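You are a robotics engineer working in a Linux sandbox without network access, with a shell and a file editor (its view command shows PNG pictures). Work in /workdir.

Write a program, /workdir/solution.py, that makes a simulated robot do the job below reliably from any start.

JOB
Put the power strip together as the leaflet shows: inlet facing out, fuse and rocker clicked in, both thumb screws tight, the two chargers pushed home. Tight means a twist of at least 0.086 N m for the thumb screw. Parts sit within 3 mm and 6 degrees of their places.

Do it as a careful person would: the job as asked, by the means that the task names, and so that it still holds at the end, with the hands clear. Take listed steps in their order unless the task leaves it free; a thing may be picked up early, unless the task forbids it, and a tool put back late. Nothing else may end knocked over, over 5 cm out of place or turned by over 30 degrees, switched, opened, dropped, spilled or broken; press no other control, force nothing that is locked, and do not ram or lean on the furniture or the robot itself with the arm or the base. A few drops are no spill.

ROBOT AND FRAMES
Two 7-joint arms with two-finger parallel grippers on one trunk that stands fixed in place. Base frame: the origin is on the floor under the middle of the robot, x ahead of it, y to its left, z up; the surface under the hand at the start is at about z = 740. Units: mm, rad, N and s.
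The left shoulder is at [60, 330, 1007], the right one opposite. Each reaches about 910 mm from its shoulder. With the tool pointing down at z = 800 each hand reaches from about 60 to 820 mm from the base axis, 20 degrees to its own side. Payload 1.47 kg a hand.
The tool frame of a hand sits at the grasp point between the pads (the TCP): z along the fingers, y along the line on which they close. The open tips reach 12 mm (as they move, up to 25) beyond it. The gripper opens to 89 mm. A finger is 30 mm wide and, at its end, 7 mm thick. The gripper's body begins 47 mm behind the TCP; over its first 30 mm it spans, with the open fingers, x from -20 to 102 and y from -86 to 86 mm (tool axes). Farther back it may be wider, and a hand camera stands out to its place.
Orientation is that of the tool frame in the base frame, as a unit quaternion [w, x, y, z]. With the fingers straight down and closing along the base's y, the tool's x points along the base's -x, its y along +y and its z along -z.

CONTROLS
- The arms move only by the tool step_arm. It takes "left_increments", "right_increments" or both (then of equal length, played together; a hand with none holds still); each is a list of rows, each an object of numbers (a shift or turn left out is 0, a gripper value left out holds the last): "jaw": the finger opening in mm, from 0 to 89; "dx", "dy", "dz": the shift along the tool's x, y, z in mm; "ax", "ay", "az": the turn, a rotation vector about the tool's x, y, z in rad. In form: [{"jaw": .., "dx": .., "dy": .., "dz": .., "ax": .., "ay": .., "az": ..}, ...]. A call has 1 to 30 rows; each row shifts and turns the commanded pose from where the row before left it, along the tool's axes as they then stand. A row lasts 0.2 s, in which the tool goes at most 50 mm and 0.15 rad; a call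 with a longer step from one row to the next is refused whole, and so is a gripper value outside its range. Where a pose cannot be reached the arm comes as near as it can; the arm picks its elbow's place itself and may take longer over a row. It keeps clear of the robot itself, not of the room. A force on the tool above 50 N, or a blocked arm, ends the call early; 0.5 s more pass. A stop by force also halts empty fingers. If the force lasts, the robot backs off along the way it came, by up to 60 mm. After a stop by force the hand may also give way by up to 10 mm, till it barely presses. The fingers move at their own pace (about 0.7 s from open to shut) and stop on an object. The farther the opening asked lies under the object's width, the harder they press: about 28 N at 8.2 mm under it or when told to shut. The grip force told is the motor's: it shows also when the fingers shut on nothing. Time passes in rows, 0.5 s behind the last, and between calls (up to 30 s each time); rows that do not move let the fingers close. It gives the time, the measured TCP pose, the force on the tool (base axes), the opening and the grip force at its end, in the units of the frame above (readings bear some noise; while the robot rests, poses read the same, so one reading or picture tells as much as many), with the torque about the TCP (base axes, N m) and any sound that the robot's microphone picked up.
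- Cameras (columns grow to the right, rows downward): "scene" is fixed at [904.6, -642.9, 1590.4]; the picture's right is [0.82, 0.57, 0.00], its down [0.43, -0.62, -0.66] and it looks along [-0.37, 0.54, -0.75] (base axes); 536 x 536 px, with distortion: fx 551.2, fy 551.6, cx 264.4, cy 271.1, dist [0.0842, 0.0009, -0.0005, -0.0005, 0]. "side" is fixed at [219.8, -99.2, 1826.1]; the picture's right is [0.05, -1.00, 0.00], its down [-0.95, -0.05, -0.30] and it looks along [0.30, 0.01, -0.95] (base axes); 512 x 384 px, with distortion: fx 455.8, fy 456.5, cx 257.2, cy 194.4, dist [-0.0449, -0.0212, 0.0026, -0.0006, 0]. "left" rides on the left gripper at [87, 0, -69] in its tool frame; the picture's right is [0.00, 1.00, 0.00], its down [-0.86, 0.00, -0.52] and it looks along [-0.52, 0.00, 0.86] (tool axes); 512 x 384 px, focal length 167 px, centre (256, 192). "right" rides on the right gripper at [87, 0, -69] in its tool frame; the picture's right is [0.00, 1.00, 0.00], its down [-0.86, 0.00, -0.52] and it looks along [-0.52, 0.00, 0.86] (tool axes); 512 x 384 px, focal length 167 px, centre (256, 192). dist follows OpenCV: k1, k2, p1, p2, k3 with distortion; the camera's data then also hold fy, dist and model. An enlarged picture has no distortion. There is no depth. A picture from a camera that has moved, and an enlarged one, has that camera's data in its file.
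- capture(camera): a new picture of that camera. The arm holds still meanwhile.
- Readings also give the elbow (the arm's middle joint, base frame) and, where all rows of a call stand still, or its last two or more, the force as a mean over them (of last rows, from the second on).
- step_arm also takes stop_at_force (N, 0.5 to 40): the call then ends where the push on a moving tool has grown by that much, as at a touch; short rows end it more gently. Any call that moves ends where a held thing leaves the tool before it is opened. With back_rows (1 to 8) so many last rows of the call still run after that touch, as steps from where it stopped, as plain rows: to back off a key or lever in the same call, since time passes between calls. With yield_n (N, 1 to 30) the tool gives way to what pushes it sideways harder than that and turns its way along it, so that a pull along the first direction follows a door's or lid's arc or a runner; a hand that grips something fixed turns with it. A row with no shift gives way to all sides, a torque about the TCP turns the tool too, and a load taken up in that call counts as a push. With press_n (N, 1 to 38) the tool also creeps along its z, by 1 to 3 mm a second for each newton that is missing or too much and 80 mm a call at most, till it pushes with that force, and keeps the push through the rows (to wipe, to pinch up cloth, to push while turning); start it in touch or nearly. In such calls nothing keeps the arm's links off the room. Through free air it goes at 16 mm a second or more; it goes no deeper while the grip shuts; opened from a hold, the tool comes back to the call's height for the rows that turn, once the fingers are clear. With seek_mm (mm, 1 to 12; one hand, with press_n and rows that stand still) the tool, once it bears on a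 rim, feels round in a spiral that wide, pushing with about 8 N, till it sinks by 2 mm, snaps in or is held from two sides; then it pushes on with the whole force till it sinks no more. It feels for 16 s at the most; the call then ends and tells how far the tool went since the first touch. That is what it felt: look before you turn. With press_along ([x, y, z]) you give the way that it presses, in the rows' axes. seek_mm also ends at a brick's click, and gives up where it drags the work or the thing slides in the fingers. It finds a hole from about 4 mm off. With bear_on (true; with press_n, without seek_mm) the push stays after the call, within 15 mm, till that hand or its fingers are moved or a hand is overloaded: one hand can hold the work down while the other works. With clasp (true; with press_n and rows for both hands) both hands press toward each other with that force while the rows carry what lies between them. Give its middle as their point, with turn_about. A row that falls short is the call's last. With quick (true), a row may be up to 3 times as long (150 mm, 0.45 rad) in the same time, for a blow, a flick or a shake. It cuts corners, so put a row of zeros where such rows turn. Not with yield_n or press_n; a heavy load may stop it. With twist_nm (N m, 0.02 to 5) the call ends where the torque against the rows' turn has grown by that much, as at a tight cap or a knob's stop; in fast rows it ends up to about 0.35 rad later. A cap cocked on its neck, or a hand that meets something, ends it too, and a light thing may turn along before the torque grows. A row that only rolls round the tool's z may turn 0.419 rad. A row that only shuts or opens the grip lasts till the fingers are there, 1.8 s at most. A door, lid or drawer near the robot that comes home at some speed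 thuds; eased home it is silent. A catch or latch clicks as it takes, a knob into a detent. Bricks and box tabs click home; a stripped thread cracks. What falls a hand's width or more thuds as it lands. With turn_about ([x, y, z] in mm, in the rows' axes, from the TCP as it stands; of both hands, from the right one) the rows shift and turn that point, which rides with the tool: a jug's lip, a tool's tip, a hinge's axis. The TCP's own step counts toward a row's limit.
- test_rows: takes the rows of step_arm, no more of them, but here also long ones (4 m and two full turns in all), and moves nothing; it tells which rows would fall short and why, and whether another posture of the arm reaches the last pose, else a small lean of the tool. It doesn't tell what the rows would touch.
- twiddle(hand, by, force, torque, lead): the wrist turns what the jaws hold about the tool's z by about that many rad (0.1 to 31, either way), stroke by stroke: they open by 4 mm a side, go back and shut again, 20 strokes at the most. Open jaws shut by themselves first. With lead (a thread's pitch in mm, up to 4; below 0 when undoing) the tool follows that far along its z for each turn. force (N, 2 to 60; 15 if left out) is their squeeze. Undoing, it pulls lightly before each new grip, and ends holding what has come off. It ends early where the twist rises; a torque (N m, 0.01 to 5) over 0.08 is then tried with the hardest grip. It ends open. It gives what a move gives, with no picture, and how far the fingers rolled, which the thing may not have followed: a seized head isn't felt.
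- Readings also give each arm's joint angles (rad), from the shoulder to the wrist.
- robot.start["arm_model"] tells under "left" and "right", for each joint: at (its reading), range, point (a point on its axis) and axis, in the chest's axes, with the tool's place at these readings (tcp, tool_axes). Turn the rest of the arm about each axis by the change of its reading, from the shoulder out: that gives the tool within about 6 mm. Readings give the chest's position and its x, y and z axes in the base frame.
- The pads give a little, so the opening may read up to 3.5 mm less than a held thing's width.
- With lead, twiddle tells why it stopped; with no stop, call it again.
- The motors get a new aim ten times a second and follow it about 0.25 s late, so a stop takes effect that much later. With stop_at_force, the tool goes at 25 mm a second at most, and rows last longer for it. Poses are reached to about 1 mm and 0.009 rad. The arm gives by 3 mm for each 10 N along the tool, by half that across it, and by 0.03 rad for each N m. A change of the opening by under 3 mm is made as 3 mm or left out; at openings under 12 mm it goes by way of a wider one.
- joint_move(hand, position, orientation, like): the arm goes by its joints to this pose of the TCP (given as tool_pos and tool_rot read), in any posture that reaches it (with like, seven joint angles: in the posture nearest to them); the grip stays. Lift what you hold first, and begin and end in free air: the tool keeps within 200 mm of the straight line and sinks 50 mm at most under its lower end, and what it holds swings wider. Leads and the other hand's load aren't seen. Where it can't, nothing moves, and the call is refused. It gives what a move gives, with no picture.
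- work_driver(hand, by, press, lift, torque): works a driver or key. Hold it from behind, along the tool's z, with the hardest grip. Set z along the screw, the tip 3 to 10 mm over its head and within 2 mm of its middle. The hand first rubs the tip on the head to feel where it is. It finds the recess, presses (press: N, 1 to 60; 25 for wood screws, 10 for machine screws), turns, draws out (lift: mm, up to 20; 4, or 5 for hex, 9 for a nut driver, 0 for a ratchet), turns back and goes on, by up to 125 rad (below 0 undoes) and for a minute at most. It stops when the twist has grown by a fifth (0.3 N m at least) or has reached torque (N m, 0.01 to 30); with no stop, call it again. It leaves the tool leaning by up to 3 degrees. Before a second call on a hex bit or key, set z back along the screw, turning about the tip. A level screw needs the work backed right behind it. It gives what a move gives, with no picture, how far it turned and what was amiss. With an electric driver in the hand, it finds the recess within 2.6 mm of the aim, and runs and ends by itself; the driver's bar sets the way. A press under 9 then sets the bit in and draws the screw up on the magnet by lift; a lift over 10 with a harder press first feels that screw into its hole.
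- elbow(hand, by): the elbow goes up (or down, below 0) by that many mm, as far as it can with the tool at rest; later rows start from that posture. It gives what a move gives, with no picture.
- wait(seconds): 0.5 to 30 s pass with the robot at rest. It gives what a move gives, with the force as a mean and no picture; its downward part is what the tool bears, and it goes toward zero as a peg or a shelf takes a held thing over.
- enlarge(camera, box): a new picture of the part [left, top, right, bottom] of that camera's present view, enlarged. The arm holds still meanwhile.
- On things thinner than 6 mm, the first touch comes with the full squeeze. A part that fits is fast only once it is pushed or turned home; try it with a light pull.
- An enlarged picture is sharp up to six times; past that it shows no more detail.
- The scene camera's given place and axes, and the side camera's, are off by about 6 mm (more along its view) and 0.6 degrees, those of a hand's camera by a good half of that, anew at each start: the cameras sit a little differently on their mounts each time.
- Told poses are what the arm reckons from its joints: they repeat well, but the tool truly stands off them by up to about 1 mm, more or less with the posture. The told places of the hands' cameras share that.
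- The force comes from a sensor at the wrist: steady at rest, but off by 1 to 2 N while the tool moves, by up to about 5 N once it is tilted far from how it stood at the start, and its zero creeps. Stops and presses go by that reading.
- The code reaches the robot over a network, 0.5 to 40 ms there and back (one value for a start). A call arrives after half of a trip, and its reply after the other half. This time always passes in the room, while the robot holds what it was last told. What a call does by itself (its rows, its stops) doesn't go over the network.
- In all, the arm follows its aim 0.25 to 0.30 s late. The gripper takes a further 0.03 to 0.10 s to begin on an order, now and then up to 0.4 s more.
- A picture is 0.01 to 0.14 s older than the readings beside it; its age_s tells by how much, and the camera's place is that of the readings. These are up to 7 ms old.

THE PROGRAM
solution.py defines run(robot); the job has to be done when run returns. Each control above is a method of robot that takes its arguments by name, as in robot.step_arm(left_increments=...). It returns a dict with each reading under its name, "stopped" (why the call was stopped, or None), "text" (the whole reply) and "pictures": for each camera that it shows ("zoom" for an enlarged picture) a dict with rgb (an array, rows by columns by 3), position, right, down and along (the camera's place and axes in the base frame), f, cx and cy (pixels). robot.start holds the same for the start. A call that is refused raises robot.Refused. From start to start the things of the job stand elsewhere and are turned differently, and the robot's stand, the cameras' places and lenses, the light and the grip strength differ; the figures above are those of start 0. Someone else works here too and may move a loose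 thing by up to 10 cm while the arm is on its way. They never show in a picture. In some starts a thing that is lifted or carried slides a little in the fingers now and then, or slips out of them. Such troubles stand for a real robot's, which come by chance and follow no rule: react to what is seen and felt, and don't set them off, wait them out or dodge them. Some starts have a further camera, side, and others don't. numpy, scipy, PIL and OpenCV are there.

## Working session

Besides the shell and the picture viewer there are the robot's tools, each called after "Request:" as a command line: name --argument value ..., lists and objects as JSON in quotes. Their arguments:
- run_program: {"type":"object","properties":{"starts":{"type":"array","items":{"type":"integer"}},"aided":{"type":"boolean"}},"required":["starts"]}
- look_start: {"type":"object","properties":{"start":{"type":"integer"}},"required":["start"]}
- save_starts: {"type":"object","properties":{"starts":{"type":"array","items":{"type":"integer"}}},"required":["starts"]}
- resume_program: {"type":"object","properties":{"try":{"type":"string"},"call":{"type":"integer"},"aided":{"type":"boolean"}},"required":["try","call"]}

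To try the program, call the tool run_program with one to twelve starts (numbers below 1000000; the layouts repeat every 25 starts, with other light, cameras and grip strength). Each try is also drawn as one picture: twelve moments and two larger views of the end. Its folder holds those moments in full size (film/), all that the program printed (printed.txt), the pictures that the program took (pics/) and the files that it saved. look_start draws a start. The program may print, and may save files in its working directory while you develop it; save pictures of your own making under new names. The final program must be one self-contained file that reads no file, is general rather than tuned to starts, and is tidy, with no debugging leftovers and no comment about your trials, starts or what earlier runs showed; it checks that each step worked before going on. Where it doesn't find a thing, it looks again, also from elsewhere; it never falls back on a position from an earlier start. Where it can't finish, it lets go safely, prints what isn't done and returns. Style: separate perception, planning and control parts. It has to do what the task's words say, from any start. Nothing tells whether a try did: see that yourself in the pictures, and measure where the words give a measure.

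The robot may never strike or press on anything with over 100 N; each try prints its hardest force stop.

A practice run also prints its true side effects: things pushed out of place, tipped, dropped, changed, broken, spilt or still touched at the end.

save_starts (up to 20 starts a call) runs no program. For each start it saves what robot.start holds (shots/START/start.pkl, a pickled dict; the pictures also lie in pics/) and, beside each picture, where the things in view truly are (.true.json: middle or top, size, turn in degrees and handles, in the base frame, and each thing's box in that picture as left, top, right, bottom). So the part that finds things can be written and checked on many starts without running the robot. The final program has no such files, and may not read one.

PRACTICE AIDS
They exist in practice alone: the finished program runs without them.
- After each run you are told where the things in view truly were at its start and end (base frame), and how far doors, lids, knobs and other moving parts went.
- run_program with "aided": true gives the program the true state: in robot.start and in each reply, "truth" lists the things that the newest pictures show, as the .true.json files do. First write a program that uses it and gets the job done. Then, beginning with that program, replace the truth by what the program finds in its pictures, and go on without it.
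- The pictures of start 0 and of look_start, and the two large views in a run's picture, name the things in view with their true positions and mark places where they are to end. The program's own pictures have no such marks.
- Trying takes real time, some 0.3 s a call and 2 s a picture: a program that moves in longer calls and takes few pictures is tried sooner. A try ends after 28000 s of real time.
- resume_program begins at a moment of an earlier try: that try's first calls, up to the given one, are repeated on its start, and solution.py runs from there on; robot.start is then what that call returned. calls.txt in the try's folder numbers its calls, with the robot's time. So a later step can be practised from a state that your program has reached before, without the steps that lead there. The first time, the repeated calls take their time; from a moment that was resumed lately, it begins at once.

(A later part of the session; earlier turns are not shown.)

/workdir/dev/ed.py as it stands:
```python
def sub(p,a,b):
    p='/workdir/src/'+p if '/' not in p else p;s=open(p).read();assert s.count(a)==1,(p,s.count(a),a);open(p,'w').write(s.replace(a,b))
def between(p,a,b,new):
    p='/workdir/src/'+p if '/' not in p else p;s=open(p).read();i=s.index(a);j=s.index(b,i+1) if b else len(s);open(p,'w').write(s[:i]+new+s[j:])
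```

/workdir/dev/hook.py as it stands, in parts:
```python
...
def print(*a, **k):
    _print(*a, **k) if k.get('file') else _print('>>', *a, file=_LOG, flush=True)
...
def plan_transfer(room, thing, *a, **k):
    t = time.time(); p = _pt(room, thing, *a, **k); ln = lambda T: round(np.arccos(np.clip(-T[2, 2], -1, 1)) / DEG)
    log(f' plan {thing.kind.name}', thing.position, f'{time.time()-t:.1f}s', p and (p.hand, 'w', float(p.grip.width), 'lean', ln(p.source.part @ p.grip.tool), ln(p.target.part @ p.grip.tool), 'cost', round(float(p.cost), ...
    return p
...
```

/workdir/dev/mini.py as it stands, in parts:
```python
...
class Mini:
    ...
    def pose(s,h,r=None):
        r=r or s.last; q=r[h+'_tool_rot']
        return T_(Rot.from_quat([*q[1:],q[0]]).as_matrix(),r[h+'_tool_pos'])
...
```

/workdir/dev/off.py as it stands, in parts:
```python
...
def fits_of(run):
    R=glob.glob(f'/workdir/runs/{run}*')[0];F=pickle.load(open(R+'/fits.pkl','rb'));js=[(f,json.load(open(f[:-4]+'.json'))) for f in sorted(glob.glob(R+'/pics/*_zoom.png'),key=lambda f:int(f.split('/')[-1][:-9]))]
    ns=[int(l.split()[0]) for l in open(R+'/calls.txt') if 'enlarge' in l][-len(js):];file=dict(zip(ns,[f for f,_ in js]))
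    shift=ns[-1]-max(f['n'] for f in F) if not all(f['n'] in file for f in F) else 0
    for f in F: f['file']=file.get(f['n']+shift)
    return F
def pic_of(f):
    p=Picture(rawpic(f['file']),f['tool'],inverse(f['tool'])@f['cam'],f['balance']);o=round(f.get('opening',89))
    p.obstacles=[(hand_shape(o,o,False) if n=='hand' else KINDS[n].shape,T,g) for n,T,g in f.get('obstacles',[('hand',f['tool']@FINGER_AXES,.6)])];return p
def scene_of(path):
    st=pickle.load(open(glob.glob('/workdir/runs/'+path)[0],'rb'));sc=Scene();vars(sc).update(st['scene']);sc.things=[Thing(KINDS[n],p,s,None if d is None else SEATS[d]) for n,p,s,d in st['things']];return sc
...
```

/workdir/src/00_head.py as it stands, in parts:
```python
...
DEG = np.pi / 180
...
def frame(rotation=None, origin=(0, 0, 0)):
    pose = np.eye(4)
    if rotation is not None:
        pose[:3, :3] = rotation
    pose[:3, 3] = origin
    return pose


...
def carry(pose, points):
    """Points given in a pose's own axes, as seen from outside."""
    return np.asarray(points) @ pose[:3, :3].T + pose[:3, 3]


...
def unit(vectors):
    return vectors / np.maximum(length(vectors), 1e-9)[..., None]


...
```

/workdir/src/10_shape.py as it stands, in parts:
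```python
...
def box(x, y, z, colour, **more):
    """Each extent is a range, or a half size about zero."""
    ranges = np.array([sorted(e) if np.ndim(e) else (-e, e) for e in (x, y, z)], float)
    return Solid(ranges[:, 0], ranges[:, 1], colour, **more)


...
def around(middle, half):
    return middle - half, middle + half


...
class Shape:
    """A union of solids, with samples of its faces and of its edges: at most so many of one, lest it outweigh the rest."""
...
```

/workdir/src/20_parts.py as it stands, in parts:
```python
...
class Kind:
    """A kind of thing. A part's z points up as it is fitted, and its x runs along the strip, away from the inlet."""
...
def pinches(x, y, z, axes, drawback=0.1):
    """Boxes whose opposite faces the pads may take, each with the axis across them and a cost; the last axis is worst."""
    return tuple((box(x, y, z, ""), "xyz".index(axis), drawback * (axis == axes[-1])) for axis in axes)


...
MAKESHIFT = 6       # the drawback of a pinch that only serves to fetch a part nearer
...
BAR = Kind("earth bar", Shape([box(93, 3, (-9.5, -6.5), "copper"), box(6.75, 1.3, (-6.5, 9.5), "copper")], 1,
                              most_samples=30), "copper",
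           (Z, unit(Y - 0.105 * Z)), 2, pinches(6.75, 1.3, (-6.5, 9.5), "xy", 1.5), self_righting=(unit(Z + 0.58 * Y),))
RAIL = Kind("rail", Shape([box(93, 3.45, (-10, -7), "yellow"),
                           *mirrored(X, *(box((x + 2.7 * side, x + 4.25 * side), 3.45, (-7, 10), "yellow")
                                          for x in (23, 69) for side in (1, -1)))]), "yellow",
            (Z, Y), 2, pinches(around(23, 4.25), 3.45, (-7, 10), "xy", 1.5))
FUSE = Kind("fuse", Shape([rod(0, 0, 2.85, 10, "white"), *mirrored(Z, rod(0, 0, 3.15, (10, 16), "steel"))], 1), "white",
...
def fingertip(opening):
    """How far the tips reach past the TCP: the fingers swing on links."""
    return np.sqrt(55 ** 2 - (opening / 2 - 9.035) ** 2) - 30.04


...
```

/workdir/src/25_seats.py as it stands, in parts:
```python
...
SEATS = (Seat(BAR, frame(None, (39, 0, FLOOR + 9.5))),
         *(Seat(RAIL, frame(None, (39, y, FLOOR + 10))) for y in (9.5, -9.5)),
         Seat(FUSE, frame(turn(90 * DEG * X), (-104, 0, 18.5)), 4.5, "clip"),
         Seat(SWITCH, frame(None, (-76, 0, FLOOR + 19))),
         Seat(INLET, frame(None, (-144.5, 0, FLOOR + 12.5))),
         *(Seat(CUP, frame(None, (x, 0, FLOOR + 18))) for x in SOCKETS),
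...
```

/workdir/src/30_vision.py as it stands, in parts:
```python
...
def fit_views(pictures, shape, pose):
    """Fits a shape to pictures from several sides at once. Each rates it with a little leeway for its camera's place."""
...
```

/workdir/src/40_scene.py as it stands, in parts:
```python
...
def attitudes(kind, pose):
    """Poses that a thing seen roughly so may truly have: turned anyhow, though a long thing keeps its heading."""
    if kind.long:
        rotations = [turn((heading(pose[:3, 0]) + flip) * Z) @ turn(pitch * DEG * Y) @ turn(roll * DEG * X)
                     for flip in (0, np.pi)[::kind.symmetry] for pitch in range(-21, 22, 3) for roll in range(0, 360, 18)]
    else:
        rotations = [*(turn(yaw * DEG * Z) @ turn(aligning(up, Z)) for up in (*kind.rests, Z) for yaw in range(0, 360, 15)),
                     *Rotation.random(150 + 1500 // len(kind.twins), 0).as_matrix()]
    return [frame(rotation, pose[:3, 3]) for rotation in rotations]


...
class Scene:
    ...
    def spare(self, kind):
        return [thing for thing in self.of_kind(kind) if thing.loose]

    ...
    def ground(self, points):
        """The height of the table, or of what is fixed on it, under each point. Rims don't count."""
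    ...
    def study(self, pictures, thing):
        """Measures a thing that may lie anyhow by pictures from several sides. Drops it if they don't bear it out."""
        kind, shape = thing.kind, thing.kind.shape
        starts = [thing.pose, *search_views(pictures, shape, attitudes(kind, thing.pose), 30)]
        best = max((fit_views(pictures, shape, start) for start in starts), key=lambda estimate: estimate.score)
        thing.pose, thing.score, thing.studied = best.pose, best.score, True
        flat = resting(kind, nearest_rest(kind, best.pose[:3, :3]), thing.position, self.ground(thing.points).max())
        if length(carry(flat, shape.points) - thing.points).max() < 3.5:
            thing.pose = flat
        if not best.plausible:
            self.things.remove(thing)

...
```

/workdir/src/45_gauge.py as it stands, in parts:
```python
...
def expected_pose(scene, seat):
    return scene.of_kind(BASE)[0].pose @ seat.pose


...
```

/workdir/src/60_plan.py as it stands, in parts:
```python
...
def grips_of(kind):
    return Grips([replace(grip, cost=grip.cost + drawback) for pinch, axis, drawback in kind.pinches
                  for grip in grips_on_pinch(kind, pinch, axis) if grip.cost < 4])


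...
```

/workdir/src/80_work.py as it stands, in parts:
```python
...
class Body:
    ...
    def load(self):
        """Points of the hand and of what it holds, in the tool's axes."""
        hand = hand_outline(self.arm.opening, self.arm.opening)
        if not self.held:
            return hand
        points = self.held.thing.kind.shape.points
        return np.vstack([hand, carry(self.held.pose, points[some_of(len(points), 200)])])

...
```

View /workdir/v/a.png

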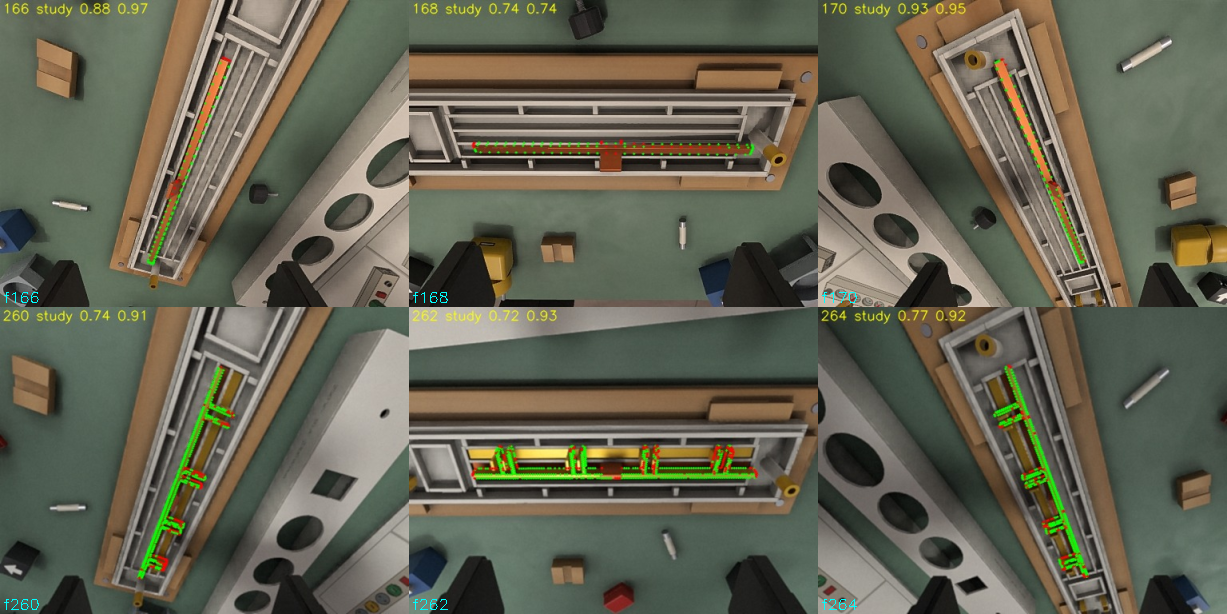

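```bash
cd /workdir && cat dev/t_fallen.py dev/t_study.py dev/off.py dev/ed.py; cat src/50_reach.py
```

```text
# can long parts that have fallen into the base be gripped?  drops them onto the model of the base
exec(open('/workdir/dev/off.py').read())
sc=scene_of('024*1436/state_0.pkl');B=sc.of_kind(BASE)[0];rng=np.random.default_rng(1)
def drop(K,y,x,yaw,roll):
    P=frame(turn(yaw*DEG*Z)@turn(roll*DEG*X),(x,y,60))
    while BASE.shape.gap_to(carry(P,K.shape.points),1)>0.05: P=shifted(P,-0.25*Z)
    return B.pose@P,P[2,3]
for K in (BAR,RAIL):
  t0=time.time();print(K.name,len(grips_of(K).each),f'{time.time()-t0:.1f}s')
  seat=next(s for s in SEATS if s.kind is K)
  for y,x,yaw,roll in ((6,39,0,-52),(7,39,0,-90),(16,39,0,-52),(-3,39,0,-60),(0,30,0,-90),(-10,50,1,-67),(0,39,6,-96),(0,39,25,-96),(0,39,0,180),(9.5,60,0,180),(5,39,0,130)):
    P,z=drop(K,y,x,yaw,roll);th=sc.of_kind(K)[0];old=th.pose;th.pose=P;t0=time.time()
    p=plan_transfer(sc,th,expected_pose(sc,seat));th.pose=old;ln=lambda T: round(np.arccos(np.clip(-T[2, 2], -1, 1)) / DEG)
    print(' ',y,x,yaw,roll,f'z{z:.1f} {time.time()-t0:.0f}s',p and (float(p.grip.width),'lean',ln(p.source.part@p.grip.tool),'cost',round(float(p.cost),1),round(p.grip.cost,1),p.final,carry(p.grip.tool,fingertip(p.grip.width)*Z)))
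exec(open('/workdir/dev/off.py').read())
def go(run,ns,tr,K=None):
    F={f['n']:f for f in fits_of(run) if f['n'] in ns};P=[pic_of(F[n]) for n in ns];K=KINDS[F[ns[0]]['kind']];t=time.time()
    S=search_views(P,K.shape,attitudes(K,F[ns[0]]['pose']),30);t1=time.time()-t
    E=[fit_views(P,K.shape,s) for s in S];o=np.argsort([-e.score for e in E])
    print(run,ns,'true',tr,f'{t1:.0f}+{time.time()-t-t1:.0f}s');last=None;k=0
    for i in o:
        e=E[i]
        if last is None or length(offset(nearest_twin(K,e.pose,last),last)*[1,1,1,20,20,20])>6: print('  ',i,e.pose[:3,3],round(heading(e.pose[:3,0])/DEG),round(np.arccos(e.pose[2,2])/DEG),f'e{e.edges:.2f} c{e.colour:.2f} seen{e.seen:.2f}');k+=1
        last=E[o[0]].pose
        if k==2: break
if __name__=='__main__':
  if sys.argv[1]=='a':
    go('024*1443',[214,235,268],'569 -121 762 91 67');go('024*1443',[248,317,299],'same');go('024*1436',[196,307,318],'675 48 746 81 115');go('024*1436',[309,338,382],'same')
  else: go('024*1440',[852,858,861],'682 -92 808 167 5');go('024*1440',[306,528,827],'627 64 763 -160 100')
# offline helpers: loads src/*, fake robot over the survey mosaics
import glob,pickle,time,sys,os
for _f in sorted(glob.glob('/workdir/src/*.py')): exec(compile(open(_f).read(),_f,'exec'))
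exec(open('/workdir/dev/data.py').read())
from types import SimpleNamespace as NS
np.set_printoptions(precision=2,suppress=True,linewidth=200);cv2.setNumThreads(1)
def mosaic(fs):
    r=[rawpic(f) for f in fs];d=dict(r[0]);im=np.zeros((1518,2024,3),'u1')
    for t in r:
        x,y=round(d['cx']-t['cx']),round(d['cy']-t['cy']);im[y:y+384,x:x+512]=t['rgb']
    d['rgb']=im;return d
def tool_of(raw): return frame(Rotation.from_matrix(np.array([raw["right"], raw["down"], raw["along"]]).T).as_matrix(),raw['position'])@inverse(CAMERA_IN_TOOL)
class Fake:
    def __init__(s,start):
        s.z=zooms(f'006_start{start}');s.cams={h:Camera(s,NS(hand=h,opening=88.8,pose=None)) for h in HANDS};s.n=0
    def calibrate(s):
        out=[]
        for h,i,w in(('right',68,33),('left',103,102)):
            c=s.cams[h];raw=rawpic(s.z[w]);c.arm.pose=tool_of(raw);c.learn_colours(c.picture_from(raw))
            raw=rawpic(s.z[i]);c.arm.pose=tool_of(raw);out.append(c.learn_place(c.picture_from(raw)))
        return out
    def at(s,k):
        i=17*k+(k>3);s.m=mosaic(s.z[i:i+16]);c=s.cams['right' if k<4 else 'left'];c.arm.pose=tool_of(s.m);return c
    def enlarge(s,camera,box):
        s.n+=1;m=s.m;z=512/(box[2]-box[0]);d=dict(m,f=m['f']*z/6,cx=(256-box[0])*z,cy=(192-box[1])*z);k=6/z
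        im=cv2.GaussianBlur(m['rgb'],(0,0),.35*k) if k>1.5 else m['rgb']
        d['rgb']=cv2.warpAffine(im,np.array([[k,0,m['cx']-.5-k*(d['cx']-.5)],[0,k,m['cy']-.5-k*(d['cy']-.5)]]),(512,384),flags=cv2.INTER_LINEAR|cv2.WARP_INVERSE_MAP,borderValue=(128,64,128))
        return {'pictures':{'zoom':d}}
def overlay(p,items,sc=1):
    im=cv2.resize(p.rgb[:,:,::-1],None,fx=sc,fy=sc,interpolation=cv2.INTER_CUBIC if sc>1 else cv2.INTER_AREA)
    for sh,T,*lab in items:
        P,uv,n,_=p.outline(sh,T,900)
        for u,nn in zip(uv,n): cv2.circle(im,tuple(np.round(((u+.5)*sc-.5)*8).astype(int)),6,(0,255,0) if p.edge_support(u[None],nn[None],1.6)>.5 else (0,0,255),-1,cv2.LINE_AA,3)
        if lab and len(uv): cv2.putText(im,lab[0],tuple(np.int32(np.clip(uv.min(0)*sc,12,999))),0,.45,(0,255,255),1,cv2.LINE_AA)
    return im
def tile(ims,cols,name='/workdir/v/a.png'):
    ims=list(ims)
    while len(ims)%cols: ims.append(np.zeros_like(ims[0]))
    cv2.imwrite(name,np.vstack([np.hstack(ims[i:i+cols]) for i in range(0,len(ims),cols)]))
KIND_OF={'copper earth bar':BAR,'brass contact rail':RAIL,'mains inlet':INLET,'switch block':SWITCH,'socket cup':CUP,'strip cover':COVER,'cartridge fuse':FUSE,'red rocker':ROCKER,'thumb screw':SCREW,'green charger':GREEN_CHARGER,'yellow charger':YELLOW_CHARGER}
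KINDS={k.name:k for k in [*COUNTS,LEAFLET]}
def fits_of(run):
    R=glob.glob(f'/workdir/runs/{run}*')[0];F=pickle.load(open(R+'/fits.pkl','rb'));js=[(f,json.load(open(f[:-4]+'.json'))) for f in sorted(glob.glob(R+'/pics/*_zoom.png'),key=lambda f:int(f.split('/')[-1][:-9]))]
    ns=[int(l.split()[0]) for l in open(R+'/calls.txt') if 'enlarge' in l][-len(js):];file=dict(zip(ns,[f for f,_ in js]))
    shift=ns[-1]-max(f['n'] for f in F) if not all(f['n'] in file for f in F) else 0
    for f in F: f['file']=file.get(f['n']+shift)
    return F
def pic_of(f):
    p=Picture(rawpic(f['file']),f['tool'],inverse(f['tool'])@f['cam'],f['balance']);o=round(f.get('opening',89))
    p.obstacles=[(hand_shape(o,o,False) if n=='hand' else KINDS[n].shape,T,g) for n,T,g in f.get('obstacles',[('hand',f['tool']@FINGER_AXES,.6)])];return p
def scene_of(path):
    st=pickle.load(open(glob.glob('/workdir/runs/'+path)[0],'rb'));sc=Scene();vars(sc).update(st['scene']);sc.things=[Thing(KINDS[n],p,s,None if d is None else SEATS[d]) for n,p,s,d in st['things']];return sc
def plan_view(sc,name='/workdir/v/a.png',extra=()):
    im=np.full((760,1300,3),60,'u1');px=lambda P:np.int32(np.c_[620-P[:,1],960-P[:,0]])
    col=dict(wood=(90,150,190),white=(230,230,230),copper=(40,90,220),yellow=(0,210,230),blue=(255,90,0),black=(0,0,0),grey=(150,140,140),red=(0,0,255),green=(0,200,0))
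    for t in sorted(sc.things,key=lambda t:t.loose):
        for u in px(t.points): cv2.circle(im,tuple(map(int,u)),1,col[t.kind.colour],-1)
    for P in extra:
        for u in px(P): cv2.circle(im,tuple(map(int,u)),1,(255,0,255),-1)
    a,b=px(np.array([sc.table_low,sc.table_high]));cv2.rectangle(im,tuple(map(int,a)),tuple(map(int,b)),(0,255,0),1)
    if name: cv2.imwrite(name,im)
    return im
def sub(p,a,b):
    p='/workdir/src/'+p if '/' not in p else p;s=open(p).read();assert s.count(a)==1,(p,s.count(a),a);open(p,'w').write(s.replace(a,b))
def between(p,a,b,new):
    p='/workdir/src/'+p if '/' not in p else p;s=open(p).read();i=s.index(a);j=s.index(b,i+1) if b else len(s);open(p,'w').write(s[:i]+new+s[j:])
# ======================================================================================================================
# Planning
# ======================================================================================================================

SHOULDERS = {"left": np.array([60.0, 330, 1007]), "right": np.array([60.0, -330, 1007])}
JOINT_SIGNS = {"left": np.array([-1, 1, -1, 1, -1, 1, -1]), "right": np.ones(7)}
JOINTS_LOW = np.array([-3.05, -2.02, -3.05, -0.05, -3.05, -1.66, -3.05])
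JOINTS_HIGH = np.array([3.05, 2.06, 3.05, 3.16, 3.05, 3.1, 3.05])
UPPER_ARM, FOREARM, WRIST_TO_TCP = np.array([[52.5, 0, 293], [-77.5, 0, 342.5], [-76, 0, 246.8]])
STRAIGHT_ELBOW = 0.3998
FINGERS_DOWN = turn(np.pi * X)
PARKED = {hand: frame(turn(side * 20 * DEG * Z) @ FINGERS_DOWN, (290, side * 470, 1020))
          for hand, side in zip(HANDS, (1, -1))}
UNDERSIDE = np.vstack([-Z, *(turn(a * Z) @ unit(X - dip * Z) for dip in (0, 1) for a in spread(0, 2 * np.pi, 0.8))])


def turns(axis, angles):
    """The rotation matrices for many angles about one axis."""
    skew, angles = np.cross(np.eye(3), axis), angles[:, None, None]
    return np.eye(3) + np.sin(angles) * skew + (1 - np.cos(angles)) * (skew @ skew)


def arm_at(hand, joints):
    """For each row of joint angles: the tool's pose, and points on the underside of the arm."""
    q = (joints * JOINT_SIGNS[hand]).T
    upper = turns(Z, q[0]) @ turns(Y, q[1]) @ turns(Z, q[2])
    fore = upper @ turns(Y, q[3])
    last = fore @ turns(Z, q[4]) @ turns(Y, q[5])
    elbow = SHOULDERS[hand] + upper @ UPPER_ARM
    wrist = elbow + fore @ FOREARM
    tools = np.tile(np.eye(4), (len(joints), 1, 1))
    tools[:, :3, :3], tools[:, :3, 3] = last @ turns(Z, q[6] + np.pi), wrist + last @ WRIST_TO_TCP
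    balls = ((elbow, 90), (wrist - 170 * fore[..., 2], 65), (wrist, 80), (tools[:, :3, 3] - 240 * last[..., 2], 50))
    return tools, np.hstack([centre[:, None] + radius * UNDERSIDE for centre, radius in balls])


def postures(hand, tool):
    """Joint angles that give the tool this pose, one set for each roll of the wrist, and how awkward each is."""
    roll, branch = np.tile(np.linspace(-2.85, 2.85, 229), 2), np.repeat([1, -1], 229)
    last = tool[:3, :3] @ turns(Z, -roll - np.pi)
    reach = tool[:3, 3] - last @ WRIST_TO_TCP - SHOULDERS[hand]
    upper_length, fore_length, out = length(UPPER_ARM), length(FOREARM), unit(reach)
    stretch = (dot(reach, reach) - upper_length ** 2 - fore_length ** 2) / (2 * upper_length * fore_length)
    bend = np.arccos(np.clip(stretch, -1, 1)) + STRAIGHT_ELBOW
    slant = np.arctan2(*(UPPER_ARM + turns(Y, bend) @ FOREARM).T[::2])
    across = last[..., 1] - dot(last[..., 1], out)[:, None] * out
    cosine = -dot(last[..., 1], out) / np.tan(bend - slant) / length(across)
    sine = branch * np.sqrt(np.maximum(1 - cosine ** 2, 0))
    inward = unit(cosine[:, None] * across + sine[:, None] * np.cross(out, across))
    upper = np.stack([inward, np.cross(out, inward), out], -1) @ turns(Y, -slant)
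    wrist = (upper @ turns(Y, bend)).swapaxes(1, 2) @ last
    side = np.where(upper[:, 2, 0] < 0, 1, -1)
    joints = JOINT_SIGNS[hand] * np.c_[
        np.arctan2(side * upper[:, 1, 2], side * upper[:, 0, 2]), side * np.arccos(np.clip(upper[:, 2, 2], -1, 1)),
        np.arctan2(side * upper[:, 2, 1], -side * upper[:, 2, 0]), bend, np.arctan2(-wrist[:, 0, 1], wrist[:, 1, 1]),
        np.arctan2(-wrist[:, 2, 0], wrist[:, 2, 2]), roll]
    level = unit(np.cross(Z, out))
    swivel = np.arctan2(dot(inward, level), -dot(inward, np.cross(out, level)))
    awkward = (0.5 * swivel ** 2 + 0.08 * joints[:, 4] ** 2 + 0.02 * roll ** 2 + 4 * np.maximum(stretch - 0.85, 0)
               + 1.5 * np.maximum(0.4 - np.abs(joints[:, 5]), 0) ** 2 + (joints[:, 5] < 0.15))
    possible = (within(stretch, -0.75, 0.985) & (np.abs(cosine) < 1) & (np.abs(swivel) < 1.3)
                & within(joints, JOINTS_LOW + 0.15, JOINTS_HIGH - 0.15).all(1))
    return joints[possible], awkward[possible]


def clear_of_other_arm(hand, points):
    """Whether the points (second last axis) keep away from the parked arm, as seen from above."""
    other = HANDS[1 - HANDS.index(hand)]
    along_arm = np.linspace(SHOULDERS[other], PARKED[other][:3, 3], 3)
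    return length((points[..., None, :] - along_arm)[..., :2]).min((-1, -2)) > 205


class Room:
    """What the arm, the hand and a held part have to keep clear of."""
    CELL, CELLS, CORNER = 5, (300, 480), np.array([-200, -1200])

    def __init__(self, scene, without=()):
        self.scene, self._near = scene, {}
        self.points = np.vstack([np.empty((0, 3)), *(thing.points for thing in scene.things if thing not in without)])
        self.places = self.CORNER + self.CELL * np.stack(np.indices(self.CELLS), -1)
        tops = np.full(self.CELLS, TABLE, np.float32)
        np.maximum.at(tops, self.cells(self.points), self.points[:, 2])
        bare = (tops == TABLE) & within(self.places, scene.table_low, scene.table_high).all(2)
        self.elbow_room = self.CELL * cv2.distanceTransform(np.uint8(bare), cv2.DIST_L2, 5)
        tops[~within(self.places[..., 1], min(scene.table_low[1], -600), max(scene.table_high[1], 600))] = 2000
        self.heights = cv2.dilate(tops, cv2.getStructuringElement(cv2.MORPH_ELLIPSE, (7, 7)))

    def cells(self, points):
        index = np.clip(np.int32(np.rint((points[..., :2] - self.CORNER) / self.CELL)), 0, np.array(self.CELLS) - 1)
        return index[..., 0], index[..., 1]

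    def headroom(self, points):
        """The least height of the points (second last axis) over what is under or close beside them."""
        return (points[..., 2] - self.heights[self.cells(points)]).min(-1)

    def gap(self, tool, shut, opened, most=6):
        """The distance, if under most, between the hand and the nearest thing. The fingertips are tried first."""
        hand, to_hand = hand_shape(round(shut), round(opened)), inverse(tool @ FINGER_AXES)
        tips = tuple(carry(tool, 20 * Z).round(-1))
        if tips not in self._near:
            self._near[tips] = self.points[length(self.points - tips) < 35][::3]
        return hand.gap_to(carry(to_hand, self._near[tips]), 1) and hand.gap_to(carry(to_hand, self.points), most)

    def misgivings(self, tools):
        """A cost for poses of the tool like those at which something has gone wrong."""
        return sum(2.5 * np.exp(-(((tools - failed) * (2.2, 2.2, 2.2, 0.03)) ** 2).sum((-1, -2)))
                   for failed in self.scene.setbacks)

    def posture(self, hand, tool, like=None):
        """The best joint angles for a pose, or the nearest to given ones, and their cost; none and inf if none do."""
        joints, costs = postures(hand, tool)
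        costs = costs if like is None else 0.2 * costs + length(joints - like) ** 2
        for index in np.split(costs.argsort(), [1]) if len(joints) else ():
            undersides = arm_at(hand, joints[index])[1]
            clear = index[(self.headroom(undersides) > 15) & clear_of_other_arm(hand, undersides)]
            if len(clear):
                return joints[clear[0]], costs[clear[0]]
        return None, np.inf

    def working_posture(self, hand, tool):
        """The same for a pose that the tool has to come down to."""
        joints, cost = self.posture(hand, tool)
        return (joints, cost) if cost < np.inf and len(postures(hand, shifted(tool, 70 * Z))[0]) else (None, np.inf)

    def rise_needed(self, tool, load):
        """How far the tool has to go up before it and its load (points in its axes) can be moved about."""
        return max(25 - self.headroom(carry(tool, load)), 0)

    def passable(self, hand, start, end, load):
        tools, undersides = arm_at(hand, np.linspace(start, end, 3 + int(30 * np.abs(end - start).max())))
        heights = self.headroom(np.array([carry(tool, load) for tool in tools]))
        return self.headroom(undersides)[1:].min() > 5 and heights.min() > min(12, heights[0] - 3, heights[-1] - 3)

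    def way(self, hand, start, end, load):
        """Postures to pass through, up to the end: as low a way as is free, drawn in toward the robot if need be."""
        ends = list(zip(arm_at(hand, np.array([start, end]))[0], (start, end)))
        for inward, up in ((0, 0), (0, 40), (60, 30), (0, 90), (140, 70), (60, 160), (240, 130), (160, 260)):
            first, second = (self.posture(hand, shifted(tool, up * Z + np.clip(pull, -inward, inward)), joints)[0]
                             for tool, joints in ends
                             for pull in [np.clip(tool[:3, 3], (330, -300, 0), (330, 300, np.inf)) - tool[:3, 3]])
            for vias in ([first], [second], [first, second]) if up else ([],):
                stations = [start, *vias, end]
                if all(via is not None for via in vias) and all(
                        self.passable(hand, a, b, load) for a, b in itertools.pairwise(stations)):
                    return stations[1:]
        return None


def viewpoint(room, hand, point, distance, yaw, slant):
    """A pose of the tool that has its camera look down on a point at a slant, or as nearly so as the arm reaches."""
    rotation = turn(yaw * Z) @ FINGERS_DOWN @ turn((10 * DEG - slant / 2) * Y)
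    eye = point + distance * turn(yaw * Z) @ turn(slant * Y) @ Z
    upright = frame(rotation, eye - rotation @ CAMERA_IN_TOOL[:3, 3])
    for lean in np.arange(0, 50, 7) * DEG:
        tool = swung(upright, lean * unit(np.cross(Z, SHOULDERS[hand] - point)), point)
        if not room.rise_needed(tool, hand_outline(0, WIDEST)) and room.posture(hand, tool)[1] < 1:
            return tool
    return None
```

```bash
cd /workdir && cp -r src old/src_c7 && cat > /tmp/e1.py <<'EOF'
exec(open('/workdir/dev/ed.py').read())
sub('20_parts.py','''(Z, Y), 2, pinches(around(23, 4.25), 3.45, (-7, 10), "xy", 1.5))''','''(Z, Y), 2, (*pinches(around(23, 4.25), 3.45, (-7, 10), "xy", 1.5),
                        *pinches(around(69, 4.25), 3.45, (-7, 10), "x", MAKESHIFT),
                        *pinches(around(46, 14), 3.45, (-10, -7), "z", MAKESHIFT)))''')
sub('40_scene.py','''        best = max((fit_views(pictures, shape, start) for start in starts), key=lambda estimate: estimate.score)
''','''        best = max((fit_views(pictures, shape, start) for start in starts), key=merit)
''')
sub('40_scene.py','''        kind, shape = thing.kind, thing.kind.shape
        starts = [thing.pose, *search''','''        def merit(estimate):
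            points = carry(estimate.pose, shape.points)
            return estimate.score - 0.04 * max((self.ground(points) - points[:, 2]).max() - 2.5, 0)

        kind, shape = thing.kind, thing.kind.shape
        starts = [thing.pose, *search''')
EOF
python3 /tmp/e1.py; cat > /tmp/t1.py <<'EOF'
exec(open('/workdir/dev/off.py').read())
sc=scene_of('026*1453/state_2b.pkl');th=sc.spare(RAIL)[0];t=time.time();print(len(grips_of(RAIL).each),time.time()-t,th.position);t=time.time()
p=plan_transfer(sc,th,expected_pose(sc,SEATS[2]));ln=lambda T: round(np.arccos(np.clip(-T[2, 2], -1, 1)) / DEG)
print(time.time()-t,p and (float(p.grip.width),'lean',ln(p.source.part@p.grip.tool),'cost',round(float(p.cost),1),round(p.grip.cost,1),p.final,carry(p.grip.tool,fingertip(p.grip.width)*Z)))
sc=scene_of('026*1447/state_0b.pkl');th=sc.spare(BAR)[0]
F={f['n']:f for f in fits_of('026*1447')};P=[pic_of(F[n]) for n in (166,168,170)];th.pose=F[166]['pose'];print(th.position)
sc.study(P,th);print(th.position,th.score,np.arccos(th.pose[2,2])/DEG)
EOF
OMP_NUM_THREADS=1 python3 /tmp/t1.py; grep -n "def search_views" -B3 -A32 src/30_vision.py; for r in 1443 1459 1462; do grep -n "STUDIED\|LETGO\|no grip\|TRUE copper" runs/026_start$r/log.txt | cut -c1-120 | awk '!/TRUE/ || $0!=last {print} {last=$0}' | head -22; done
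```

```text
3896 4.667107343673706 [ 440.71 -121.42  762.95]
3.742335557937622 (3.0, 'lean', 6, 'cost', 22.0, np.float64(8.2), False, array([46.  ,  0.04, -8.5 ]))
[ 529.67 -178.1   750.97]
[ 524.3  -177.99  766.33] 0.7510552688416122 26.61540492179206
266-    return estimates[np.argmax([estimate.edges - margin * rank for rank, estimate in enumerate(estimates)])]
267-
268-
269:def search_views(pictures, shape, poses, keep):
270-    """Shifts each pose to where it suits pictures from several sides best, and gives the best few."""
271-    found = []
272-    for pose in poses:
273-        rates, best = [rater(picture, shape, pose, np.eye(3), 120) for picture in pictures], np.zeros(3)
274-        for pitch, spans in ((6, (12, 12, 24)), (2, (4, 4, 4))):
275-            shifts = best + grid(pitch, *spans)
276-            scores = sum(rate(shifts, 0.7 * pitch) for rate in rates)
277-            best = shifts[scores.argmax()]
278-        found.append((scores.max(), shifted(pose, best)))
279-    return [pose for _, pose in sorted(found, key=lambda item: -item[0])[:keep]]
280-
281-
282-def fit_views(pictures, shape, pose):
283-    """Fits a shape to pictures from several sides at once. Each rates it with a little leeway for its camera's place."""
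284-    for reach in (12, 10, 8, 6, 6, 4, 4, 3):
285-        terms = [(*picture.edges_across(pixels, normals, reach), picture.slopes(points, normals, pose[:3, 3]))
286-                 for picture in pictures for points, pixels, normals, _ in [picture.outline(shape, pose, 250)]
287-                 if len(points)]
288-        if terms:
289-            prior = Estimate(pose, covariance_of(3, 5))
290-            pose = nudged(pose, step_to_edges(*map(np.vstack, zip(*terms)), reach, pose, prior)[0])
291-    prior = Estimate(pose, covariance_of(0.1, 0.1))
292-    marks = np.array([(e.edges, e.colour, e.seen) for e in (fit(picture, shape, pose, prior) for picture in pictures)])
293-    return Estimate(pose, prior.covariance, *np.average(marks, axis=0, weights=marks[:, 2] + 0.1))
294-
295-
296-class Camera:
297-    """A hand's camera. It learns its place on the hand from pictures of the fingers."""
298-
299-    def __init__(self, robot, arm):
300-        self.robot, self.arm = robot, arm
301-        self.in_tool, self.doubt = CAMERA_IN_TOOL, covariance_of(6, 0.6)
82:  STUDIED rocker s0.79 kept True [520.41 -56.22 748.  ] -65 0 21s
139:  TRUE copper earth bar [ 510.  115.  797. -172.    0.]
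143:  TRUE copper earth bar [ 584. -118.  823.   90.    0.]
146:LETGO 0 [-3.12 21.31  0.07]
155:  TRUE copper earth bar [597. -96. 760.  95. 100.]
176:  STUDIED earth bar s0.71 kept True [598.41 -96.82 760.98] 95 96 9s
181:>> earth bar: no grip on the earth bar was found
206:  STUDIED earth bar s0.70 kept True [598.49 -97.04 762.54] 95 96 9s
219:  TRUE copper earth bar [596. -95. 790.  95. 100.]
224:  TRUE copper earth bar [466.   3. 774.  60.  83.]
233:  TRUE copper earth bar [466.   2. 743.  60.  96.]
259:  STUDIED rocker s0.83 kept True [ 512.6  -139.79  748.  ] -53 0 22s
270:  TRUE copper earth bar [466.   2. 773.  60.  96.]
274:  TRUE copper earth bar [464.   4. 780.  60.  30.]
284:  TRUE copper earth bar [460.   6. 749.  60.   0.]
292:  TRUE copper earth bar [460.   6. 780.  60.   0.]
295:  TRUE copper earth bar [ 583. -117.  823.   90.    0.]
299:  TRUE copper earth bar [ 585. -118.  804.   90.    0.]
307:  TRUE copper earth bar [ 585. -119.  762.   90.    0.]
337:LETGO 1 [15.09 12.74 -0.08]
367:  STUDIED rail s0.70 kept True [640.14 -77.75 764.6 ] 52 111 13s
471:LETGO 2 [-11.87  -8.63  -0.1 ]
121:  TRUE copper earth bar [675. 290. 787. -90.   0.]
125:  TRUE copper earth bar [686. -69. 824. -90.   0.]
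128:LETGO 0 [-3.71 23.74 -0.01]
137:  TRUE copper earth bar [683. -45. 769. -90.   1.]
155:  STUDIED earth bar s0.77 kept True [684.05 -45.85 753.69] 90 175 8s
160:>> earth bar: no grip on the earth bar was found
182:  STUDIED earth bar s0.77 kept True [683.24 -45.54 769.88] 90 0 8s
196:  TRUE copper earth bar [683. -46. 798. -90.   1.]
201:  TRUE copper earth bar [ 625. -480.  780. -180.    0.]
210:  TRUE copper earth bar [ 625. -478.  749. -180.    0.]
218:  TRUE copper earth bar [ 624. -478.  779. -180.    0.]
222:  TRUE copper earth bar [685. -69. 825. -90.   0.]
224:  TRUE copper earth bar [685. -69. 824. -90.   0.]
227:  TRUE copper earth bar [685. -69. 804. -90.   0.]
235:  TRUE copper earth bar [686. -69. 762. -90.   0.]
270:  TRUE copper earth bar [685. -69. 762. -90.   0.]
130:  TRUE copper earth bar [609. 279. 785.  91.   4.]
134:  TRUE copper earth bar [ 636. -220.  823.   90.    2.]
137:LETGO 0 [10.99  2.87  0.11]
148:  TRUE copper earth bar [ 644. -216.  768.   94.    0.]
170:  STUDIED earth bar s0.67 kept True [ 649.49 -217.71  741.9 ] 93 161 9s
175:>> earth bar: no grip on the earth bar was found
201:  STUDIED earth bar s0.68 kept True [ 642.69 -216.67  753.07] 94 175 10s
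206:>> earth bar: no grip on the earth bar was found
231:  STUDIED earth bar s0.70 kept True [ 648.18 -219.3   735.46] 92 169 10s
236:>> earth bar: no grip on the earth bar was found
261:  STUDIED earth bar s0.67 kept True [ 647.18 -217.64  746.99] 93 163 9s
266:>> earth bar: no grip on the earth bar was found
291:  STUDIED earth bar s0.71 kept True [ 642.53 -216.69  752.3 ] 94 175 11s
296:>> earth bar: no grip on the earth bar was found
322:  STUDIED earth bar s0.66 kept True [ 643.77 -216.34  768.66] 94 0 10s
336:  TRUE copper earth bar [ 643. -216.  823.   94.    0.]
339:  TRUE copper earth bar [ 636. -221.  824.   91.    0.]
343:  TRUE copper earth bar [ 635. -220.  803.   91.    0.]
345:  TRUE copper earth bar [ 634. -220.  803.   91.    0.]
348:  TRUE copper earth bar [ 634. -219.  804.   90.    0.]
356:  TRUE copper earth bar [ 635. -219.  762.   90.    0.]
418:LETGO 2 [ -8.74 -11.47   0.  ]
```

```bash
cd /workdir && cat > /tmp/e1.py <<'EOF'
exec(open('/workdir/dev/ed.py').read())
between('20_parts.py','BAR = Kind(','RAIL = Kind(','''BAR = Kind("earth bar",
           Shape([box(93, 3, (-9.5, -6.5), "copper"), box(6.75, 1.3, (-6.5, 9.5), "copper")], 1, most_samples=30),
           "copper", (Z, unit(Y - 0.105 * Z)), 2,
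           pinches(6.75, 1.3, (-6.5, 9.5), "xy", 1.5) + pinches(around(25, 14), 3, (-9.5, -6.5), "z", MAKESHIFT),
           self_righting=(unit(Z + 0.58 * Y),))
''')
EOF
python3 /tmp/e1.py; cat > /tmp/t1.py <<'EOF'
exec(open('/workdir/dev/off.py').read())
for run in sys.argv[1:]:
  sc=scene_of(f'026*{run}/state_0b.pkl');th=sc.spare(BAR)[0]
  F=[f for f in fits_of(f'026*{run}') if f['kind']=='earth bar' and f.get('who')=='study']
  for i in range(0,len(F),3):
    P=[pic_of(f) for f in F[i:i+3]];th.pose=F[i]['pose'];p0=th.position
    sc.study(P,th);print(run,F[i]['n'],p0,th.position,round(th.score,2),round(np.arccos(th.pose[2,2])/DEG))
EOF
python3 -c "
import pickle;print(pickle.load(open('runs/026_start1462/fits.pkl','rb'))[0].keys())"; export OMP_NUM_THREADS=1; python3 /tmp/t1.py 1462 & python3 /tmp/t1.py 1459 1443; wait; python3 dev/t_fallen.py
```

```text
dict_keys(['n', 'who', 'kind', 'start', 'pose', 'tool', 'cam', 'balance', 'hand', 'edges', 'colour', 'opening', 'obstacles'])
1459 182 [684.05 -45.85 753.69] [683.24 -45.51 769.88] 0.76 0
1459 207 [683.24 -45.54 769.88] [683.24 -45.54 769.88] 0.78 0
1443 201 [598.41 -96.82 760.98] [598.42 -96.82 760.99] 0.71 96
1443 229 [598.49 -97.04 762.54] [598.45 -97.04 762.54] 0.7 96
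1462 197 [ 649.49 -217.71  741.9 ] [ 641.48 -219.13  750.46] 0.34 150
1462 226 [ 642.69 -216.67  753.07] [ 643.44 -215.97  768.72] 0.66 0
1462 254 [ 648.18 -219.3   735.46] [ 647.09 -215.86  747.48] 0.56 160
1462 282 [ 647.18 -217.64  746.99] [ 642.76 -216.75  752.57] 0.66 175
1462 310 [ 642.53 -216.69  752.3 ] [ 643.37 -216.58  768.05] 0.69 0
1462 339 [ 643.77 -216.34  768.66] [ 643.77 -216.34  768.65] 0.66 0
earth bar 2548 2.9s
  6 39 0 -52 z14.5 4s (13.5, 'lean', 8, 'cost', 6.4, np.float64(2.5), True, array([ 0.  , -7.43, 13.37]))
  7 39 0 -90 z14.2 2s (13.5, 'lean', 30, 'cost', 15.5, np.float64(3.4), False, array([ 0.  , -4.84, 14.87]))
  16 39 0 -52 z15.0 3s (13.5, 'lean', 22, 'cost', 8.4, np.float64(3.7), False, array([ 0.  , 11.09, -7.29]))
  -3 39 0 -60 z14.0 3s (13.5, 'lean', 0, 'cost', 7.0, np.float64(2.2), False, array([ 0.  , -0.43,  1.25]))
  0 30 0 -90 z16.0 1s (13.5, 'lean', 30, 'cost', 8.3, np.float64(2.4), False, array([ 0.  ,  2.57, -3.95]))
  -10 50 1 -67 z19.5 2s (13.5, 'lean', 7, 'cost', 5.1, np.float64(1.6), True, array([ 0.  , -7.66,  9.78]))
  0 39 6 -96 z15.2 1s (13.5, 'lean', 24, 'cost', 15.5, np.float64(3.6), False, array([ 0.  , -5.07, 11.28]))
  0 39 25 -96 z18.5 1s (13.5, 'lean', 0, 'cost', 10.2, np.float64(3.1), False, array([ 0.  , -0.2 , 12.58]))
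  0 39 0 180 z15.5 1s None
  9.5 60 0 180 z15.5 1s None
  5 39 0 130 z13.8 1s None
rail 3896 4.5s
  6 39 0 -52 z17.2 2s (8.5, 'lean', 37, 'cost', 4.1, np.float64(2.0), True, array([ 23.  , -11.01,   0.09]))
  7 39 0 -90 z14.5 1s (8.5, 'lean', 30, 'cost', 13.3, np.float64(2.1), False, array([23.  ,  4.89, 14.84]))
  16 39 0 -52 z17.2 1s (8.5, 'lean', 22, 'cost', 3.9, np.float64(2.3), True, array([23.  ,  3.49,  7.45]))
  -3 39 0 -60 z16.5 1s (8.5, 'lean', 30, 'cost', 4.1, np.float64(2.1), True, array([23.  ,  1.7 ,  4.45]))
  0 30 0 -90 z16.5 1s (8.5, 'lean', 15, 'cost', 12.6, np.float64(1.6), False, array([23.  , -0.84, 12.66]))
  -10 50 1 -67 z20.0 1s (8.5, 'lean', 37, 'cost', 4.3, np.float64(2.1), True, array([23.  , -1.7 ,  4.45]))
  0 39 6 -96 z15.8 1s (8.5, 'lean', 24, 'cost', 12.9, np.float64(2.0), False, array([23.  ,  5.12, 11.25]))
  0 39 25 -96 z20.5 1s (8.5, 'lean', 9, 'cost', 12.7, np.float64(1.6), False, array([23.  , -0.84, 12.66]))
  0 39 0 180 z16.0 1s None
  9.5 60 0 180 z21.2 1s None
  5 39 0 130 z16.0 1s (8.5, 'lean', 70, 'cost', 21.3, np.float64(8.2), False, array([69.  , -5.12, -8.25]))
```

```bash
cd /workdir && cat > /tmp/e1.py <<'EOF'
exec(open('/workdir/dev/ed.py').read())
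sub('40_scene.py','''    return [frame(rotation, pose[:3, 3]) for rotation in rotations]
''','''    middle = kind.shape.points.mean(0)
    return [frame(rotation, carry(pose, middle) - rotation @ middle) for rotation in rotations]
''')
EOF
python3 /tmp/e1.py; cat > /tmp/t2.py <<'EOF'
exec(open('/workdir/dev/off.py').read())
sc=scene_of('026*1443/state_0b.pkl');th=sc.spare(BAR)[0];t=time.time();print(th.position)
p=plan_transfer(sc,th,expected_pose(sc,SEATS[0]));ln=lambda T: round(np.arccos(np.clip(-T[2, 2], -1, 1)) / DEG)
print(time.time()-t,p and (float(p.grip.width),'lean',ln(p.source.part@p.grip.tool),'cost',round(float(p.cost),1),round(p.grip.cost,1),p.final,carry(p.grip.tool,fingertip(p.grip.width)*Z)))
EOF
export OMP_NUM_THREADS=1; python3 /tmp/t1.py 1462 & python3 /tmp/t2.py;python3 dev/t_study.py a; wait; python3 dev/t_study.py b; grep -n "TRUE red rocker\|TRUE socket cup\|LETGO\|>>" runs/026_start1471/log.txt | cut -c1-100 | head -20; tail -c 1500 runs/026_start1471/printed.txt
```

```text
[598.41 -96.82 760.98]
3.7938246726989746 (3.0, 'lean', 18, 'cost', 22.1, np.float64(9.6), False, array([24.25,  2.81, -8.  ]))
024*1443 [214, 235, 268] true 569 -121 762 91 67 4+5s
   27 [ 570.16 -122.02  759.62] 91 85 e0.82 c0.98 seen0.88
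   16 [ 569.57 -121.92  763.37] 91 68 e0.83 c0.88 seen1.00
024*1443 [248, 317, 299] true same 5+6s
   3 [ 569.88 -121.81  761.23] 91 69 e0.81 c0.90 seen1.00
   28 [ 584.26 -121.61  754.72] 91 119 e0.69 c0.85 seen0.87
024*1436 [196, 307, 318] true 675 48 746 81 115 5+6s
   7 [674.85  48.15 746.4 ] 81 114 e0.90 c0.81 seen0.99
   15 [676.2   47.93 741.67] 82 96 e0.70 c0.84 seen0.78
024*1436 [309, 338, 382] true same 6+6s
   24 [674.81  48.11 745.74] 81 117 e0.90 c0.90 seen1.00
   28 [677.28  47.67 745.11] 81 87 e0.58 c0.84 seen0.94
1462 197 [ 649.49 -217.71  741.9 ] [ 643.71 -216.08  768.66] 0.64 1
1462 226 [ 642.69 -216.67  753.07] [ 643.44 -215.95  768.71] 0.67 0
1462 254 [ 648.18 -219.3   735.46] [ 644.48 -216.45  768.01] 0.33 5
1462 282 [ 647.18 -217.64  746.99] [ 641.8  -215.61  765.38] 0.41 2
1462 310 [ 642.53 -216.69  752.3 ] [ 643.36 -216.58  768.02] 0.69 0
1462 339 [ 643.77 -216.34  768.66] [ 643.77 -216.34  768.65] 0.66 0
024*1440 [852, 858, 861] true 682 -92 808 167 5 20+7s
   6 [683.07 -91.69 808.47] 167 6 e0.75 c0.77 seen0.99
   10 [685.02 -91.38 791.5 ] 1 12 e0.36 c0.78 seen0.72
024*1440 [306, 528, 827] true 627 64 763 -160 100 21+7s
   2 [626.9   63.95 763.65] -161 100 e0.74 c0.79 seen1.00
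   23 [626.56  63.76 763.83] -6 99 e0.56 c0.73 seen0.95
142:LETGO 1 [-11.91   1.69  -0.13]
145:>> rail: let go on purpose
212:>> rail: the part slipped from the fingers
262:LETGO 2 [-17.27 -10.66   0.  ]
265:>> rail: let go on purpose
272:  TRUE socket cup [ 542. -164.  758.   99.    0.]
273:  TRUE red rocker [544. -75. 748.  73.   0.]
389:>> The power strip is assembled.
```

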